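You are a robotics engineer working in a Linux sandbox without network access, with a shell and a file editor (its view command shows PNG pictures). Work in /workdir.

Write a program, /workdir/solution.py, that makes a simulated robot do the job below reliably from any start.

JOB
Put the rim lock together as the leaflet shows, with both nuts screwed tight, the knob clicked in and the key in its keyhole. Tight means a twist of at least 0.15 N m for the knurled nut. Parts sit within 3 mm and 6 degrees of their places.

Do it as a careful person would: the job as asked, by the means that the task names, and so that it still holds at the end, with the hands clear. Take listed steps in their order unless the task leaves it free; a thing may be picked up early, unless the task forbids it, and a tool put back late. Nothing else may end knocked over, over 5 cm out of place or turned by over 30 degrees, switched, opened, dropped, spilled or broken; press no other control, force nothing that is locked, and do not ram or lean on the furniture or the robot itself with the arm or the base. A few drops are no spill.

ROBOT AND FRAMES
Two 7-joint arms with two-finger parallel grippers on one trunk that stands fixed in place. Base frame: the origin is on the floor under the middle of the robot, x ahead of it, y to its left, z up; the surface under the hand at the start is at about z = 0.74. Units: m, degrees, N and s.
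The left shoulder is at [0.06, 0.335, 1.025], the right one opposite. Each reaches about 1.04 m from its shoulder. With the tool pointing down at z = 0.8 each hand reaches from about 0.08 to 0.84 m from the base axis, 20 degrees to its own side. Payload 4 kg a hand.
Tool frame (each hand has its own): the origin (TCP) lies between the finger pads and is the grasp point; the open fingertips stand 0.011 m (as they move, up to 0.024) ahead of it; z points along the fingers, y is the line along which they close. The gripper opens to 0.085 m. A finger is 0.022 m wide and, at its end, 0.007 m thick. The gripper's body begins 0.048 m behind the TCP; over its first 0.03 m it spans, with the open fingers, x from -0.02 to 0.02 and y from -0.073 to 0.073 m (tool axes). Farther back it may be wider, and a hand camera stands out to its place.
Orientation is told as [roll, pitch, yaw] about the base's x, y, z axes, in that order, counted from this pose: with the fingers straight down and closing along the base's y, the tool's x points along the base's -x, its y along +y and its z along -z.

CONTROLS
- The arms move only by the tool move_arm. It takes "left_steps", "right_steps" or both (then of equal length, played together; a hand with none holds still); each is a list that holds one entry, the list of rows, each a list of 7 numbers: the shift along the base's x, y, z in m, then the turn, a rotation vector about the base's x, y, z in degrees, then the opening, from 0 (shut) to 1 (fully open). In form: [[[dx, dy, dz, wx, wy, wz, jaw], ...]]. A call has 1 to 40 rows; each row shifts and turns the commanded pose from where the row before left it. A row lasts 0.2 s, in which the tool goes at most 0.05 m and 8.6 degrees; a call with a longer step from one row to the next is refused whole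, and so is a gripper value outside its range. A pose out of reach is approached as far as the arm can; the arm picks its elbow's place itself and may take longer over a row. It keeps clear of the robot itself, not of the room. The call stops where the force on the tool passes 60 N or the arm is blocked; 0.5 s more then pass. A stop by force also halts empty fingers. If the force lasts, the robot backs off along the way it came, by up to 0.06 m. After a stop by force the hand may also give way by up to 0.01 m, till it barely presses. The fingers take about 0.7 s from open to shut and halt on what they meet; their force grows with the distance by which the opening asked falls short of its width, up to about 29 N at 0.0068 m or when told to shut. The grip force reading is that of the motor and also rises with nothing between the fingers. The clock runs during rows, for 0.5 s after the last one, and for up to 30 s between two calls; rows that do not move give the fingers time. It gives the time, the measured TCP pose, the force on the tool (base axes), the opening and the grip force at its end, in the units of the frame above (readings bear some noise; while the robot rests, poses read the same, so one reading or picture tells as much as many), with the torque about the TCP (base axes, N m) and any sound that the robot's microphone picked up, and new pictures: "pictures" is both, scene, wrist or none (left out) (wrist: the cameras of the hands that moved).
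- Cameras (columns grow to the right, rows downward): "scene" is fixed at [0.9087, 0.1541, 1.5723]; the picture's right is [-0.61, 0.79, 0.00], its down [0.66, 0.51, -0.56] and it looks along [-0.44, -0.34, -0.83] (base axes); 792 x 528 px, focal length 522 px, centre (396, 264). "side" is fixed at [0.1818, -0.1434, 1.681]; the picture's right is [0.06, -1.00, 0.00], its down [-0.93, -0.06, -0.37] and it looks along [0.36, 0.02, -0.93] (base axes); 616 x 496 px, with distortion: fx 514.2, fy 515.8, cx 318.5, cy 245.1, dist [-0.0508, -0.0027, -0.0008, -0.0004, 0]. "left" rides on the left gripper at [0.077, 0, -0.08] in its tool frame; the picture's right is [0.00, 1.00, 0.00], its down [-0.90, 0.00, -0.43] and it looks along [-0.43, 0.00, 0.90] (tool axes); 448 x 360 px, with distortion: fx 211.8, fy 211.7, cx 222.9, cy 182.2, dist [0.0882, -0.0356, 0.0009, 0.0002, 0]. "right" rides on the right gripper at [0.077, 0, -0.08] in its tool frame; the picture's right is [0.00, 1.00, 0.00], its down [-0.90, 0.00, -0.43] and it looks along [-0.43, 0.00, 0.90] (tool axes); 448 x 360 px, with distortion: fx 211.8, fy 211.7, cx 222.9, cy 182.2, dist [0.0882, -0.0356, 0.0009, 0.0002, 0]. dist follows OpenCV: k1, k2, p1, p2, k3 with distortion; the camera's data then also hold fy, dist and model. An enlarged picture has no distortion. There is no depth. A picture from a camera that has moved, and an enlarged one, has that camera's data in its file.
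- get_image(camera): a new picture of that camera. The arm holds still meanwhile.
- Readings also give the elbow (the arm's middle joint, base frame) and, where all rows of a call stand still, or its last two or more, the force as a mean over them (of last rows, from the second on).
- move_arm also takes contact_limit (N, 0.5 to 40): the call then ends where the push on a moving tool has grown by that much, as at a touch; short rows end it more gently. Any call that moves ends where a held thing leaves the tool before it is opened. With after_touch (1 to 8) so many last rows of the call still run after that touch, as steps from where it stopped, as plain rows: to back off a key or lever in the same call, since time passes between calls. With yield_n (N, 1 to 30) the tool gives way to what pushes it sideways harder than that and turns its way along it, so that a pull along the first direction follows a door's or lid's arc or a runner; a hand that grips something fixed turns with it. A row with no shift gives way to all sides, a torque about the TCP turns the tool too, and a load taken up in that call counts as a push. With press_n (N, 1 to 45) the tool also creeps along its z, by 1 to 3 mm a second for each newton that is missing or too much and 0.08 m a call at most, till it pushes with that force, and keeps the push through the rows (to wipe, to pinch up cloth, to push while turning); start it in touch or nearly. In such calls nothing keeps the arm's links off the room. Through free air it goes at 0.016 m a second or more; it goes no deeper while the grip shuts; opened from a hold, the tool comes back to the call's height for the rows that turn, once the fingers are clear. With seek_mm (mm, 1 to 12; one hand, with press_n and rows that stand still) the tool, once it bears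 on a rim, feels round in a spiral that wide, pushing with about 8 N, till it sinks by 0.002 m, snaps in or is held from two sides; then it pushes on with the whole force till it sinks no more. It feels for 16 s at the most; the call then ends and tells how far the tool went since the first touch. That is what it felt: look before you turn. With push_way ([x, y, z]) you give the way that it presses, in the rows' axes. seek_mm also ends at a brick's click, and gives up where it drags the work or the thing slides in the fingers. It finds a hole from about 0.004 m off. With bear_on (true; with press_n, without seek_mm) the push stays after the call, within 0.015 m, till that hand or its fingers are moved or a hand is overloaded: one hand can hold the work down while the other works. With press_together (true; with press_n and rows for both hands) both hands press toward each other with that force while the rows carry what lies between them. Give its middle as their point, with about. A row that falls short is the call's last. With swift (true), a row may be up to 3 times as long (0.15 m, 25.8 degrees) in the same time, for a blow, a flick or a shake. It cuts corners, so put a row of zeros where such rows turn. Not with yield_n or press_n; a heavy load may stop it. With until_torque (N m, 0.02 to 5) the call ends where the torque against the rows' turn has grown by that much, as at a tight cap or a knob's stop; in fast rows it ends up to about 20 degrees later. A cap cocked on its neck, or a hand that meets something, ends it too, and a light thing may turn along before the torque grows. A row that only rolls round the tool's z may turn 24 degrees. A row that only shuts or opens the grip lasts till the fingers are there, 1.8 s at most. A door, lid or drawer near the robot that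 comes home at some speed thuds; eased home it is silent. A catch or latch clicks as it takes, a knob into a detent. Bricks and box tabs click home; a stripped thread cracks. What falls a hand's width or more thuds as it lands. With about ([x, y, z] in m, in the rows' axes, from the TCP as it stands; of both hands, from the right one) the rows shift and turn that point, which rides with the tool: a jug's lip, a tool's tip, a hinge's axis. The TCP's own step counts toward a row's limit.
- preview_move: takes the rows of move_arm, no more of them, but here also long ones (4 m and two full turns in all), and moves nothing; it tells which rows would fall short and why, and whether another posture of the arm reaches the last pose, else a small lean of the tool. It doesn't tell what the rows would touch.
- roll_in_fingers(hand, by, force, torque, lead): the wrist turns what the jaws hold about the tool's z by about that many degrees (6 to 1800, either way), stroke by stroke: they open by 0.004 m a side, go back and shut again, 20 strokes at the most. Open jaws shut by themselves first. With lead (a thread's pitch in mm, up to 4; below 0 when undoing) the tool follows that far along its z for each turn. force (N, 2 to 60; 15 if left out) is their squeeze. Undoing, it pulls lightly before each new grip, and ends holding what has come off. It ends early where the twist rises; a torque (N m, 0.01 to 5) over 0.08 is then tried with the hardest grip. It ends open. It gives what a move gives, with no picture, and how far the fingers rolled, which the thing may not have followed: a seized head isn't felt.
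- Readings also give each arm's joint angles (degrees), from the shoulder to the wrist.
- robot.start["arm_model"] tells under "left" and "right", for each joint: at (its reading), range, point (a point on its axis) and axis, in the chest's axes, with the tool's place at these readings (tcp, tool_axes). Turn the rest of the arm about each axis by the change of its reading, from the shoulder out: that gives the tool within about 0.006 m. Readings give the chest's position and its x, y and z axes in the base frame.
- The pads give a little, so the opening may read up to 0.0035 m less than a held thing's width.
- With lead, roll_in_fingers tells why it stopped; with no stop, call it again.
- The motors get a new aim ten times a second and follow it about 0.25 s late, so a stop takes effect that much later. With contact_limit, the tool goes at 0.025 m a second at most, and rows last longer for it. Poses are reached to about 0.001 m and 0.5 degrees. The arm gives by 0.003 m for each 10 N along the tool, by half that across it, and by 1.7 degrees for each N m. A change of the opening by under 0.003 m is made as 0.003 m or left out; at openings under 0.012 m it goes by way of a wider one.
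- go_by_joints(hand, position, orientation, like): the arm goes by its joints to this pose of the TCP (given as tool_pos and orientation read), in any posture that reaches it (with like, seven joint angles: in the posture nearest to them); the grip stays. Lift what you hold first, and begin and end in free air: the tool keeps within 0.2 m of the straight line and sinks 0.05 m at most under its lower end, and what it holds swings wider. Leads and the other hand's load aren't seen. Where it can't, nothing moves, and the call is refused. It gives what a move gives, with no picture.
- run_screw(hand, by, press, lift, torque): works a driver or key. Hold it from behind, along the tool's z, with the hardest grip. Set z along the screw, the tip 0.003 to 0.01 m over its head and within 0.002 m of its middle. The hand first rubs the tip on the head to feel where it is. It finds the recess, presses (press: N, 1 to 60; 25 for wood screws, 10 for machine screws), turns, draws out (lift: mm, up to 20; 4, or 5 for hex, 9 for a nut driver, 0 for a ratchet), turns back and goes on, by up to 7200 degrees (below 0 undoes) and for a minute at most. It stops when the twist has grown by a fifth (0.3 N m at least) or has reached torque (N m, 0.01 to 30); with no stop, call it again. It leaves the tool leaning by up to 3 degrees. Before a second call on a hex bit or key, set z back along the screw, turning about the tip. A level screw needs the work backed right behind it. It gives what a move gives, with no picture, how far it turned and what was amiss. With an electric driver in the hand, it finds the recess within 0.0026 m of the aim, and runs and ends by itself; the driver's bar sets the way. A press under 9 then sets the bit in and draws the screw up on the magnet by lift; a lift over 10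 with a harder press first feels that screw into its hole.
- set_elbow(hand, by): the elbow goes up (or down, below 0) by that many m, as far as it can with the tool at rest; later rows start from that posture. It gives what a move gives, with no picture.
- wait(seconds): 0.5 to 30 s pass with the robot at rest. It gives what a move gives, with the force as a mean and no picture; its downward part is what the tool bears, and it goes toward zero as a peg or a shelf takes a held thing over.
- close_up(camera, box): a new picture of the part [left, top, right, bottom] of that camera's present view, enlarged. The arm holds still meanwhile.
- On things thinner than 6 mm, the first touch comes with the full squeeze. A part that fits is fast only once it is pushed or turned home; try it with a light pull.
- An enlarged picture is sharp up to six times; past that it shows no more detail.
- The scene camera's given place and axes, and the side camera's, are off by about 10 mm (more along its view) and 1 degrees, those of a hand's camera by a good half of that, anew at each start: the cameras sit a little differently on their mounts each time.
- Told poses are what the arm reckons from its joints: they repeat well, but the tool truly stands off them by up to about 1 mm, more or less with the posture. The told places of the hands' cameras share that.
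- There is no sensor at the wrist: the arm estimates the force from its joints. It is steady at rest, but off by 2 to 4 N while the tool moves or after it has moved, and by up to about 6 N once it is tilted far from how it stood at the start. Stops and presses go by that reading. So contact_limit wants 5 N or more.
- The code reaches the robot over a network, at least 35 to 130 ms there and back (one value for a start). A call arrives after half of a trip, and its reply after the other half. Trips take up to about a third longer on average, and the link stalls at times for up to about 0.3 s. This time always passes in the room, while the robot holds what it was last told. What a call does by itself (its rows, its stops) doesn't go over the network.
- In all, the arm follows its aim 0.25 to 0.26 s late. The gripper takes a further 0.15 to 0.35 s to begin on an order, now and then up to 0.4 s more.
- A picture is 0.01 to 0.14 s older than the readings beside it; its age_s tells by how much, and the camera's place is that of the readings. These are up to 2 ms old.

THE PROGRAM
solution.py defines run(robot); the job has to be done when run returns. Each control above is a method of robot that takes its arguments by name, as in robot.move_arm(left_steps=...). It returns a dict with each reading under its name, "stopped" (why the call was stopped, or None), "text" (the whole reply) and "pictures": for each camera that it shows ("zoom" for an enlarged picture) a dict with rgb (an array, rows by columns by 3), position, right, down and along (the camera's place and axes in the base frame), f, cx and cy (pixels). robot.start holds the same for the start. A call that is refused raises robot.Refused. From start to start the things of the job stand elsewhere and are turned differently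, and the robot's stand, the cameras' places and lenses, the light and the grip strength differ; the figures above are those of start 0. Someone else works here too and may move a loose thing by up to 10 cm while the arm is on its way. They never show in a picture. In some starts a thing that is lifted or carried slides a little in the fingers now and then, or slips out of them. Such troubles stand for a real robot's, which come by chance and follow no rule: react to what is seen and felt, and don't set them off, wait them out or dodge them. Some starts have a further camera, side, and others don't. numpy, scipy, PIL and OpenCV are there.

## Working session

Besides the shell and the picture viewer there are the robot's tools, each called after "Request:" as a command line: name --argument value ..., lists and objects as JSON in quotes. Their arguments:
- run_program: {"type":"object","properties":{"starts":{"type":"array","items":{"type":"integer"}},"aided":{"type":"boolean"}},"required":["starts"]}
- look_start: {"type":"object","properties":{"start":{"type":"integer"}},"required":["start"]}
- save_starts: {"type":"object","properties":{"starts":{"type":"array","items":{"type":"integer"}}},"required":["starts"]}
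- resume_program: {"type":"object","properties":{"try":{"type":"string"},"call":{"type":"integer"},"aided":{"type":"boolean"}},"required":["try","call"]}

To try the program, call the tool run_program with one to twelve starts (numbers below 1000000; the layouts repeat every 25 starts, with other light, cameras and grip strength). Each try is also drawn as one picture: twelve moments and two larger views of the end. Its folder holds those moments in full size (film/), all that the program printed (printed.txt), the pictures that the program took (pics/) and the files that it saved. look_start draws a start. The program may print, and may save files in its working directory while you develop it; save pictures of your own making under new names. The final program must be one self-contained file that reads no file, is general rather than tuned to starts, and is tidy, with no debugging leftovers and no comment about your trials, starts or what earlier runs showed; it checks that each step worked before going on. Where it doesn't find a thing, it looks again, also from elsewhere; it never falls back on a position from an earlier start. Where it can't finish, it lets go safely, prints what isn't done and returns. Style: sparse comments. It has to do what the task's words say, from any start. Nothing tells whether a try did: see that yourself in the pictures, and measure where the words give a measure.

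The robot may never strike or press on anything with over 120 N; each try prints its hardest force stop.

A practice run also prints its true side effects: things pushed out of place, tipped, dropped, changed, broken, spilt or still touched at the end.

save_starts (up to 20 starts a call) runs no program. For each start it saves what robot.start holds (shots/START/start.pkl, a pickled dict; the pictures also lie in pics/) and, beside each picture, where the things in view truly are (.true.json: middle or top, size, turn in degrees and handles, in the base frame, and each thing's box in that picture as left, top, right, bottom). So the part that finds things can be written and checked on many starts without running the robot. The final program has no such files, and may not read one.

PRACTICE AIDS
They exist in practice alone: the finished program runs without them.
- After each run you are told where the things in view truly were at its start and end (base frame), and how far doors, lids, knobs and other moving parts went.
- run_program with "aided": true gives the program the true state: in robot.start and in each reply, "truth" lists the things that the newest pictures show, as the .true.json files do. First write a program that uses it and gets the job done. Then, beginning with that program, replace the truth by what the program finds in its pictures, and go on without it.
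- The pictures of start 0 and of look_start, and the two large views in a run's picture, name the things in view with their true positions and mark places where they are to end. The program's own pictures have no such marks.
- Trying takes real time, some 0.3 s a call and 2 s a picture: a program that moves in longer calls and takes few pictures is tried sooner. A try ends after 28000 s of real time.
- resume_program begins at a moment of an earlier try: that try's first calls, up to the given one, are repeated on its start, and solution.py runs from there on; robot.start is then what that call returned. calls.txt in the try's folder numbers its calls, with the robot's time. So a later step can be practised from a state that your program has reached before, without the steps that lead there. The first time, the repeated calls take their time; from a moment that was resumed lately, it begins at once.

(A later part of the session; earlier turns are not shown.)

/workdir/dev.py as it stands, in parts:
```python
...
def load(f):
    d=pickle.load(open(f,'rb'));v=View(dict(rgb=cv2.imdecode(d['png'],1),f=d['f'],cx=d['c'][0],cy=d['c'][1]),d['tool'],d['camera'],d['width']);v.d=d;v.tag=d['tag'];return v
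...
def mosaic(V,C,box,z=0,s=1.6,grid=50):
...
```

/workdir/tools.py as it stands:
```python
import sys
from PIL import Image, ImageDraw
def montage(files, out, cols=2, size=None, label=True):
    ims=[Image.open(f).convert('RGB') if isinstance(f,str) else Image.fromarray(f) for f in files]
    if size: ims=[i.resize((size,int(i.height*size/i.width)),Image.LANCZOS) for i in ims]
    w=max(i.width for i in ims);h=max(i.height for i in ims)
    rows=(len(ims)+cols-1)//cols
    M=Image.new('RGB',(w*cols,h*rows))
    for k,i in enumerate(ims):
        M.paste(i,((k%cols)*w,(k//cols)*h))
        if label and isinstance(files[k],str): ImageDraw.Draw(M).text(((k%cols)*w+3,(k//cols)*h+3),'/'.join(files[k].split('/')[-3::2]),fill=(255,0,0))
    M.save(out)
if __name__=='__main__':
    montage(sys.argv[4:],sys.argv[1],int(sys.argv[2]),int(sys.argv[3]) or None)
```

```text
truly, at the start (base frame, m): latch bolt middle [0.673, 0.037, 0.747], turned 91.0 degrees; latch spring middle [0.67, 0.308, 0.745], turned 104.0 degrees; follower middle [0.414, -0.052, 0.75], turned 78.0 degrees; dead bolt middle [0.388, 0.101, 0.747], turned 137.0 degrees; brass lever middle [0.519, 0.251, 0.759], turned -90.0 degrees; blued lever middle [0.557, 0.251, 0.759], turned -90.0 degrees; lock cover middle [0.402, 0.26, 0.747], turned -112.0 degrees; door key middle [0.583, -0.133, 0.784], turned -90.0 degrees; knurled nut middle [0.664, 0.165, 0.746], turned 41.0 degrees; knurled nut middle [0.386, -0.097, 0.746], turned -123.0 degrees; door knob middle [0.674, -0.152, 0.755], turned 96.0 degrees; door board middle [0.512, 0.42, 0.781], turned -90.0 degrees; door board middle [0.552, 0.42, 0.781], turned -90.0 degrees; door board middle [0.592, 0.42, 0.781], turned -90.0 degrees; door board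 middle [0.632, 0.42, 0.781], turned -90.0 degrees; oak peg middle [0.42, 0.383, 0.767], turned -90.0 degrees
truly, at the end (base frame, m): latch bolt middle [0.673, 0.037, 0.747], turned 91.0 degrees; latch spring middle [0.67, 0.308, 0.745], turned 104.0 degrees; follower middle [0.414, -0.052, 0.75], turned 78.0 degrees; dead bolt middle [0.388, 0.101, 0.747], turned 137.0 degrees; brass lever middle [0.519, 0.251, 0.759], turned -90.0 degrees; blued lever middle [0.557, 0.251, 0.759], turned -90.0 degrees; lock cover middle [0.402, 0.26, 0.747], turned -112.0 degrees; door key middle [0.583, -0.133, 0.784], turned -90.0 degrees; knurled nut middle [0.664, 0.165, 0.746], turned 41.0 degrees; knurled nut middle [0.386, -0.097, 0.746], turned -123.0 degrees; door knob middle [0.674, -0.152, 0.755], turned 96.0 degrees; lock leaflet middle [0.823, 0.048, 0.873], turned -86.0 degrees; setting plate middle [0.494, -0.6, 0.761], turned -90.0 degrees; drum clamp plate middle [0.494, -0.652, 0.762], turned -90.0 degrees; door board middle [0.632, 0.42, 0.781], turned -90.0 degrees; door board middle [0.592, 0.42, 0.781], turned -90.0 degrees
case [0.63 0.43 0.3  0.33 0.22 0.2  0.23 0.19] [0.556 0.054 0.73 ] -90.1013215615962
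 cal left 0.69 [558.521  61.396 736.844] -90.01 0.87 [  6.  49.   0.  58. -25.  86. -62.] 153
 cal left 0.58 [557.371  59.924 737.258] -90.08 0.84 [50. 51.  0. 67. 35. 79. 58.] 143
 cal left 0.69 [556.612  56.884 739.36 ] -89.78 0.65 [-16.  55.   0.  81. -51.  80. 155.] 124
 cal left 0.69 [555.447  60.041 737.892] -89.85 0.42 [ 20.  58.   0.  46. -10.  88. 141.] 165
 cal left 0.66 [559.38   62.383 738.612] -89.45 0.34 [ 70.  36.   0. 109.  61.  56. 159.] 134
 mount [-1.337 -0.077 -1.631 -0.558  0.165  0.25  -6.026  1.361  9.665 -0.279 -0.416  0.065] [0.311 0.255 0.234 0.324 0.144]
 cal right 0.71 [548.651  63.187 731.385] -90.15 0.82 [ 25.  42.   0.  63. -17.  72. -62.] 164
 cal right 0.69 [566.949  56.024 737.364] -89.94 0.37 [59. 44.  0. 79. 43. 62. 49.] 143
 cal right 0.73 [557.791  64.431 728.263] -90.16 0.38 [  6.  65.   0.  38. -40.  97. 116.] 135
 cal right 0.79 [556.021  51.198 732.29 ] -90.11 0.65 [39. 55.  0. 45.  4. 90. 21.] 170
 cal right 0.75 [558.406  54.407 730.197] -90.06 0.32 [  79.   61.    0.   65.   53.   84. -129.] 123
 mount [ -4.091  -3.74  -11.642  -0.477   0.067  -0.189   0.138  -1.476   0.58   -0.017  -0.073   0.131] [0.288 0.151 0.404 0.229 0.239]
[[ 0.002  1.    -0.001  0.556]
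 [-1.     0.002  0.001  0.06 ]
 [ 0.001  0.001  1.     0.74 ]
 [ 0.     0.     0.     1.   ]] 112.8
-190 -150 [-0.19 -0.15  0.37] [876 769]
-190 60 [-0.189  0.06   0.37 ] [811 827]
0 60 [0.    0.061 0.37 ] [812 820]
0 -150 [ 0.    -0.149  0.37 ] [875 766]
190 -150 [ 0.19 -0.15  0.37] [813 822]
190 60 [0.19  0.06  0.371] [811 820]
0 220 [0.001 0.22  0.37 ] [816 825]
149.8

start 7: the program ran to its end; ended at 188 s after 149 calls; force stops 0; side effects: none; picture: runs/011_start7/film.png
truly, at the start (base frame, m): latch bolt middle [0.526, -0.001, 0.747], turned 118.0 degrees; latch spring middle [0.577, 0.12, 0.745], turned -30.0 degrees; follower middle [0.763, 0.03, 0.75], turned 18.0 degrees; dead bolt middle [0.515, -0.122, 0.747], turned 73.0 degrees; brass lever middle [0.619, 0.201, 0.759], turned -90.0 degrees; blued lever middle [0.657, 0.201, 0.759], turned -90.0 degrees; lock cover middle [0.501, 0.214, 0.747], turned -3.0 degrees; door key middle [0.683, -0.183, 0.784], turned -90.0 degrees; knurled nut middle [0.605, -0.077, 0.746], turned -174.0 degrees; knurled nut middle [0.434, -0.199, 0.746], turned -9.0 degrees; door knob middle [0.756, -0.067, 0.755], turned 18.0 degrees; oak peg middle [0.52, 0.333, 0.767], turned -90.0 degrees; oak peg middle [0.52, 0.371, 0.767], turned -90.0 degrees; oak peg middle [0.52, 0.409, 0.767], turned -90.0 degrees; door board middle [0.612, 0.37, 0.781], turned -90.0 degrees; door board middle [0.652, 0.37, 0.781], turned -90.0 degrees
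truly, at the end (base frame, m): latch bolt middle [0.526, -0.001, 0.747], turned 118.0 degrees; latch spring middle [0.577, 0.12, 0.745], turned -30.0 degrees; follower middle [0.763, 0.03, 0.75], turned 18.0 degrees; dead bolt middle [0.515, -0.122, 0.747], turned 73.0 degrees; brass lever middle [0.619, 0.201, 0.759], turned -90.0 degrees; blued lever middle [0.657, 0.201, 0.759], turned -90.0 degrees; lock cover middle [0.501, 0.214, 0.747], turned -3.0 degrees; door key middle [0.683, -0.183, 0.784], turned -90.0 degrees; knurled nut middle [0.605, -0.077, 0.746], turned -174.0 degrees; knurled nut middle [0.434, -0.199, 0.746], turned -9.0 degrees; door knob middle [0.756, -0.067, 0.755], turned 18.0 degrees; lock leaflet middle [0.927, 0.093, 0.873], turned -96.0 degrees; door board middle [0.732, 0.37, 0.781], turned -90.0 degrees; door board middle [0.692, 0.37, 0.781], turned -90.0 degrees; door board middle [0.652, 0.37, 0.781], turned -90.0 degrees; setting plate middle [0.594, -0.65, 0.761], turned -90.0 degrees
case [0.61 0.38 0.38 0.44 0.25 0.2  0.29 0.28] [0.665 0.011 0.752] -89.74028579629034
 cal left 0.76 [654.068   8.123 740.597] -89.75 0.26 [ 12.  48.   0.  50. -20.  79. -31.] 160
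 cal left 0.67 [660.021  11.777 741.588] -89.72 0.3 [46. 48.  0. 68. 42. 61. 84.] 143
 cal left 0.74 [658.803  11.728 736.545] -89.86 0.3 [ -8.  70.   0.  36. -50.  95. 147.] 126
 cal left 0.74 [656.849  13.574 738.652] -89.7 0.38 [ 18.  39.   0.  82. -11.  43.  80.] 162
 cal left 0.4 [650.506   4.085 741.501] -90.0 0.57 [  67.   55.    0.   76.   60.   74. -129.] 123
 cal left 0.74 [659.619   7.796 741.759] -89.64 0.17 [  11.   40.    0.   85.  -48.   40. -117.] 143
 mount [  0.374  -3.145  -1.894   0.044  -0.252   0.303   0.497  -7.792 -12.331   0.109  -0.028  -0.323] [0.362 0.217 0.117 0.263 0.278]
 cal right 0.71 [666.009   5.377 749.364] -89.86 0.31 [ 19.  45.   0.  55. -15.  79.   3.] 165
 cal right 0.63 [645.248  17.03  744.066] -89.69 0.3 [ 51.  60.   0.  47.  40.  74. 126.] 142
 cal right 0.68 [660.963   6.394 752.534] -90.01 0.65 [ -8.  64.   0.  57. -54.  84. 138.] 124
 cal right 0.64 [654.085  16.457 752.508] -89.81 0.46 [ 21.  47.   0.  66.  -9.  55. 114.] 165
 cal right 0.67 [655.789  13.736 753.335] -90.0 0.47 [ 64.  68.   0.  39.  48.  92. -65.] 129
 mount [-3.961  0.794 13.005 -0.118 -0.318  0.288 -0.48   0.059  0.099 -0.154  0.078 -0.107] [0.379 0.334 0.315 0.366 0.176]
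[[-0.003  1.     0.002  0.657]
 [-1.    -0.003 -0.001  0.01 ]
 [-0.001 -0.002  1.     0.74 ]
 [ 0.     0.     0.     1.   ]] 136.9
-190 -150 [-0.19  -0.151  0.37 ] [809 817]
-190 60 [-0.191  0.059  0.37 ] [872 775]
0 60 [-0.001  0.059  0.37 ] [811 818]
0 -150 [-0.    -0.151  0.37 ] [869 776]
190 -150 [ 0.189 -0.15   0.369] [813 820]
190 60 [0.189 0.06  0.37 ] [873 774]
0 220 [-0.032  0.164  0.365] [802 798]
187.9

start 9: the program ran to its end; ended at 152 s after 140 calls; force stops 0; side effects: none; picture: runs/011_start9/film.png
truly, at the start (base frame, m): latch bolt middle [0.516, -0.273, 0.747], turned 47.0 degrees; latch spring middle [0.559, 0.173, 0.745], turned 129.0 degrees; follower middle [0.627, 0.162, 0.75], turned -116.0 degrees; dead bolt middle [0.48, -0.136, 0.747], turned -112.0 degrees; brass lever middle [0.62, 0.1, 0.759], turned -90.0 degrees; blued lever middle [0.658, 0.1, 0.759], turned -90.0 degrees; lock cover middle [0.504, 0.066, 0.747], turned -165.0 degrees; door key middle [0.683, -0.284, 0.784], turned -90.0 degrees; knurled nut middle [0.724, -0.165, 0.749], turned -150.0 degrees; knurled nut middle [0.773, -0.228, 0.746], turned -109.0 degrees; door knob middle [0.575, -0.094, 0.755], turned 64.0 degrees; oak peg middle [0.52, 0.233, 0.767], turned -90.0 degrees; oak peg middle [0.52, 0.271, 0.767], turned -90.0 degrees; oak peg middle [0.52, 0.309, 0.767], turned -90.0 degrees; door board middle [0.612, 0.27, 0.781], turned -90.0 degrees; door board middle [0.652, 0.27, 0.781], turned -90.0 degrees
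truly, at the end (base frame, m): latch bolt middle [0.516, -0.273, 0.747], turned 47.0 degrees; latch spring middle [0.559, 0.173, 0.745], turned 129.0 degrees; follower middle [0.627, 0.162, 0.75], turned -116.0 degrees; dead bolt middle [0.48, -0.136, 0.747], turned -112.0 degrees; brass lever middle [0.62, 0.1, 0.759], turned -90.0 degrees; blued lever middle [0.658, 0.1, 0.759], turned -90.0 degrees; lock cover middle [0.504, 0.066, 0.747], turned -165.0 degrees; door key middle [0.683, -0.284, 0.784], turned -90.0 degrees; knurled nut middle [0.724, -0.165, 0.749], turned -150.0 degrees; knurled nut middle [0.773, -0.228, 0.746], turned -109.0 degrees; door knob middle [0.575, -0.094, 0.755], turned 64.0 degrees; lock leaflet middle [0.954, -0.08, 0.873], turned -84.0 degrees; door stile middle [0.477, 0.59, 0.76], turned -90.0 degrees; door stile middle [0.537, 0.59, 0.76], turned -90.0 degrees; oak peg middle [0.52, 0.309, 0.767], turned -90.0 degrees
case [0.75 0.5  0.35 0.31 0.31 0.26 0.29 0.29] [ 0.651 -0.088  0.739] -90.38386595004845
 cal right 0.73 [651.95  -88.294 740.247] -90.39 0.38 [20. 36.  0. 69. -2. 71. 21.] 175
 cal right 0.67 [660.22  -90.984 743.404] -90.51 0.51 [ 41.  36.   0. 100.  62.  31. 126.] 142
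 cal right 0.73 [653.298 -93.144 736.877] -89.72 0.6 [-16.  66.   0.  52. -50.  91. 141.] 124
 cal right 0.7 [654.331 -93.26  742.762] -90.66 0.59 [42. 57.  0. 52. 36. 83. 69.] 143
 cal right 0.75 [658.423 -84.905 737.704] -89.68 0.62 [  60.   70.    0.   43.   50.   96. -106.] 123
 mount [ 1.216 -2.898 -0.503 -0.01   0.692 -0.07   2.404  5.853  0.723  0.121 -0.702  0.391] [0.28  0.121 0.19  0.349 0.221]
 cal left 0.73 [653.368 -85.44  739.72 ] -89.92 0.54 [ 25.  39.   0.  69. -16.  62.  11.] 162
 cal left 0.65 [659.164 -92.107 743.75 ] -90.15 0.69 [ 51.  48.   0.  72.  43.  45. 121.] 143
 cal left 0.76 [661.51  -86.515 738.109] -89.38 0.44 [  0.  68.   0.  44. -53.  86. 146.] 126
 cal left 0.67 [656.46  -86.548 743.317] -89.65 0.7 [53. 66.  0. 34. 32. 84. 26.] 148
 cal left 0.72 [655.497 -93.059 744.317] -90.14 0.69 [ 13.  48.   0.  59. -39.  69. -90.] 143
 mount [-0.424 -2.199  0.474  0.628  0.263  0.291 -0.308  0.119 -0.13   0.06   0.06  -0.003] [0.284 0.264 0.139 0.137 0.173]
[[ 0.     1.    -0.001  0.657]
 [-1.     0.    -0.    -0.09 ]
 [-0.     0.001  1.     0.74 ]
 [ 0.     0.     0.     1.   ]] 118.8
-190 -150 [-0.19 -0.15  0.37] [866 781]
-190 60 [-0.189  0.06   0.371] [806 817]
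0 60 [-0.     0.061  0.37 ] [811 818]
0 -150 [ 0.001 -0.15   0.371] [868 774]
190 -150 [ 0.19  -0.149  0.37 ] [871 772]
190 60 [0.19 0.06 0.37] [810 823]
0 220 [0.032 0.165 0.364] [806 804]
152.4

start 10: the program ran to its end; ended at 168 s after 139 calls; force stops 0; side effects: none; picture: runs/011_start10/film.png
truly, at the start (base frame, m): latch bolt middle [0.753, -0.069, 0.747], turned 20.0 degrees; latch spring middle [0.751, 0.237, 0.745], turned 19.0 degrees; follower middle [0.788, 0.032, 0.75], turned 52.0 degrees; dead bolt middle [0.475, -0.089, 0.747], turned 156.0 degrees; brass lever middle [0.62, 0.2, 0.759], turned -90.0 degrees; blued lever middle [0.658, 0.2, 0.759], turned -90.0 degrees; lock cover middle [0.473, 0.158, 0.747], turned -92.0 degrees; door key middle [0.683, -0.184, 0.784], turned -90.0 degrees; knurled nut middle [0.517, -0.17, 0.746], turned -116.0 degrees; knurled nut middle [0.438, -0.001, 0.746], turned -7.0 degrees; door knob middle [0.713, 0.103, 0.755], turned 130.0 degrees; oak peg middle [0.52, 0.333, 0.767], turned -90.0 degrees; oak peg middle [0.52, 0.371, 0.767], turned -90.0 degrees; door board middle [0.612, 0.37, 0.781], turned -90.0 degrees; oak peg middle [0.52, 0.409, 0.767], turned -90.0 degrees; door board middle [0.652, 0.37, 0.781], turned -90.0 degrees
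truly, at the end (base frame, m): latch bolt middle [0.753, -0.069, 0.747], turned 20.0 degrees; latch spring middle [0.751, 0.237, 0.745], turned 19.0 degrees; follower middle [0.788, 0.032, 0.75], turned 52.0 degrees; dead bolt middle [0.475, -0.089, 0.747], turned 156.0 degrees; brass lever middle [0.62, 0.2, 0.759], turned -90.0 degrees; blued lever middle [0.658, 0.2, 0.759], turned -90.0 degrees; lock cover middle [0.473, 0.158, 0.747], turned -92.0 degrees; door key middle [0.683, -0.184, 0.784], turned -90.0 degrees; knurled nut middle [0.517, -0.17, 0.746], turned -116.0 degrees; knurled nut middle [0.438, -0.001, 0.746], turned -7.0 degrees; door knob middle [0.713, 0.103, 0.755], turned 130.0 degrees; lock leaflet middle [0.954, 0.026, 0.873], turned -89.0 degrees; door stile middle [0.477, 0.69, 0.76], turned -90.0 degrees; oak peg middle [0.52, 0.409, 0.767], turned -90.0 degrees; oak peg middle [0.52, 0.371, 0.767], turned -90.0 degrees; door stile middle [0.537, 0.69, 0.76], turned -90.0 degrees
case [0.62 0.41 0.34 0.28 0.27 0.19 0.29 0.24] [0.657 0.008 0.744] -89.13660966463316
 cal left 0.66 [661.273  19.325 739.39 ] -89.7 0.3 [ 13.  47.   0.  54. -21.  76. -31.] 159
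 cal left 0.58 [653.629   0.179 737.954] -89.78 0.47 [47. 48.  0. 70. 42. 61. 82.] 143
 cal left 0.71 [657.897   5.698 749.513] -89.65 0.34 [ -8.  69.   0.  41. -50.  93. 149.] 126
 cal left 0.7 [662.416   3.723 746.199] -89.72 0.18 [ 18.  39.   0.  85. -12.  41.  80.] 162
 cal left 0.6 [657.951  13.966 749.341] -89.76 0.1 [ 63.  73.   0.  32.  49.  98. -82.] 126
 mount [ 6.054  4.555  5.457 -0.188  0.101  0.164 -1.493  0.344 -3.644  0.206 -0.148 -0.651] [0.23  0.237 0.155 0.299 0.225]
 cal right 0.69 [656.963   8.099 742.578] -89.3 0.33 [ 19.  44.   0.  55. -15.  78.   4.] 165
 cal right 0.62 [656.763  12.679 742.178] -89.2 0.28 [ 51.  60.   0.  46.  40.  75. 126.] 142
 cal right 0.68 [662.14    8.61  742.937] -89.94 0.79 [ -6.  69.   0.  42. -51.  91. 149.] 126
 cal right 0.72 [658.894  10.171 743.801] -89.27 0.56 [26. 45.  0. 67.  2. 54. 94.] 167
 cal right 0.71 [653.741   8.226 741.811] -89.93 1.05 [ 64.  68.   0.  40.  48.  92. -65.] 129
 mount [-0.467 -0.944  2.723  0.368 -0.696  1.14  -0.778  0.684  0.092 -0.021  0.301 -0.801] [0.303 0.311 0.611 0.458 0.592]
[[-0.01   1.     0.001  0.658]
 [-1.    -0.01  -0.004  0.011]
 [-0.004 -0.001  1.     0.74 ]
 [ 0.     0.     0.     1.   ]] 124.5
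-190 -150 [-0.192 -0.151  0.37 ] [807 816]
-190 60 [-0.192  0.06   0.37 ] [874 773]
0 60 [-0.002  0.059  0.37 ] [813 821]
0 -150 [-0.002 -0.15   0.37 ] [870 772]
190 -150 [ 0.188 -0.15   0.37 ] [811 818]
190 60 [0.188 0.059 0.37 ] [869 779]
0 220 [0.031 0.164 0.365] [806 800]
168.2

start 11: the program ran to its end; ended at 155 s after 132 calls; force stops 0; side effects: none; picture: runs/011_start11/film.png
truly, at the start (base frame, m): latch bolt middle [0.405, -0.315, 0.747], turned -61.0 degrees; latch spring middle [0.607, -0.236, 0.745], turned 175.0 degrees; follower middle [0.317, -0.205, 0.75], turned 140.0 degrees; dead bolt middle [0.417, -0.192, 0.747], turned 154.0 degrees; brass lever middle [0.519, 0.051, 0.759], turned -90.0 degrees; blued lever middle [0.557, 0.051, 0.759], turned -90.0 degrees; lock cover middle [0.388, 0.018, 0.747], turned -93.0 degrees; door key middle [0.583, -0.333, 0.784], turned -90.0 degrees; knurled nut middle [0.398, -0.114, 0.746], turned 87.0 degrees; knurled nut middle [0.655, -0.223, 0.746], turned 73.0 degrees; door knob middle [0.656, -0.077, 0.755], turned -82.0 degrees; door board middle [0.552, 0.22, 0.781], turned -90.0 degrees; door board middle [0.512, 0.22, 0.781], turned -90.0 degrees; door board middle [0.592, 0.22, 0.781], turned -90.0 degrees; door board middle [0.632, 0.22, 0.781], turned -90.0 degrees; oak peg middle [0.42, 0.183, 0.767], turned -90.0 degrees
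truly, at the end (base frame, m): latch bolt middle [0.405, -0.315, 0.747], turned -61.0 degrees; latch spring middle [0.607, -0.236, 0.745], turned 175.0 degrees; follower middle [0.317, -0.205, 0.75], turned 140.0 degrees; dead bolt middle [0.417, -0.192, 0.747], turned 154.0 degrees; brass lever middle [0.519, 0.051, 0.759], turned -90.0 degrees; blued lever middle [0.557, 0.051, 0.759], turned -90.0 degrees; lock cover middle [0.388, 0.018, 0.747], turned -93.0 degrees; door key middle [0.583, -0.333, 0.784], turned -90.0 degrees; knurled nut middle [0.398, -0.114, 0.746], turned 87.0 degrees; knurled nut middle [0.655, -0.223, 0.746], turned 73.0 degrees; door knob middle [0.656, -0.077, 0.755], turned -82.0 degrees; lock leaflet middle [0.796, -0.098, 0.873], turned -90.0 degrees; door stile middle [0.377, 0.54, 0.76], turned -90.0 degrees; door stile middle [0.437, 0.54, 0.76], turned -90.0 degrees; oak peg middle [0.42, 0.259, 0.767], turned -90.0 degrees
case [0.62 0.45 0.31 0.29 0.29 0.31 0.34 0.29] [ 0.559 -0.135  0.755] -89.80926545045892
 cal right 0.74 [ 562.273 -132.86   754.88 ] -89.63 0.43 [22. 39.  0. 59.  1. 92.  8.] 170
 cal right 0.65 [ 546.147 -139.219  754.388] -89.88 0.7 [ 52.  40.   0.  90.  48.  59. 127.] 140
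 cal right 0.72 [ 552.119 -150.981  751.739] -89.75 0.3 [-23.  56.   0.  73. -47.  88. 153.] 124
 cal right 0.73 [ 560.553 -153.483  749.709] -89.53 0.69 [ -3.  36.   0.  91. -42.  63. -63.] 143
 cal right 0.75 [ 554.498 -126.812  751.87 ] -89.64 0.49 [  67.   50.    0.   82.   48.   82. -106.] 126
 mount [  4.791  -4.108  15.865  -0.443  -0.028  -0.403   4.838  -1.898 -14.528   0.091  -0.115   0.484] [0.192 0.609 0.453 0.577 0.454]
 cal left 0.74 [ 566.098 -138.033  744.117] -89.39 0.33 [ 30.  39.   0.  67. -17.  69.  14.] 163
 cal left 0.64 [ 547.466 -139.756  739.131] -89.5 0.37 [ 64.  49.   0.  72.  46.  54. 128.] 142
 cal left 0.67 [ 552.078 -144.449  746.612] -89.34 0.37 [ 35.  29.   0.  92. -18.  37. 131.] 154
 cal left 0.74 [ 561.864 -147.193  743.963] -89.46 0.36 [57. 61.  0. 38. 25. 91. 22.] 154
 cal left 0.69 [ 554.466 -136.643  747.794] -89.62 0.57 [  80.   72.    0.   38.   52.   95. -118.] 123
 mount [ 4.523  3.296  7.776 -0.041 -0.12   0.596 -0.363  0.446 -0.857  0.018  0.231 -0.624] [0.302 0.242 0.206 0.276 0.224]
[[ 0.001  1.     0.     0.557]
 [-1.     0.001  0.    -0.14 ]
 [ 0.    -0.     1.     0.739]
 [ 0.     0.     0.     1.   ]] 115.2
-190 -150 [-0.19 -0.15  0.37] [808 815]
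-190 60 [-0.191  0.06   0.369] [811 818]
0 60 [0.    0.061 0.371] [810 816]
0 -150 [-0.   -0.15  0.37] [871 773]
190 -150 [ 0.19 -0.15  0.37] [808 821]
190 60 [0.19 0.06 0.37] [874 768]
0 220 [-0.    0.22  0.37] [813 821]
155.0
```

```bash
cd /workdir; cat > tmp/t.py <<'E'
from dev import *
import os
ims=[]
for s in range(12):
    r='010_start8' if s==8 else f'011_start{s}/'
    V=[load(f) for f in sorted(glob.glob(f'runs/{r.rstrip("/")}/v*.pkl'))]
    V=[v for v in V if v.tag[0]=='survey']
    C=V[0].d['case']
    im=mosaic(V,C,(-360,360,-320,400),0,1.1,0)
    cv2.putText(im,str(s),(10,40),0,1.2,(255,0,0),2)
    ims.append(im)
for k in range(3):
    a=ims[4*k:4*k+4]
    cv2.imwrite(f'tmp/m{k}.png',np.vstack([np.hstack(a[:2]),np.hstack(a[2:])])[...,::-1])
E
./py tmp/t.py
```

```text
(no output)
```

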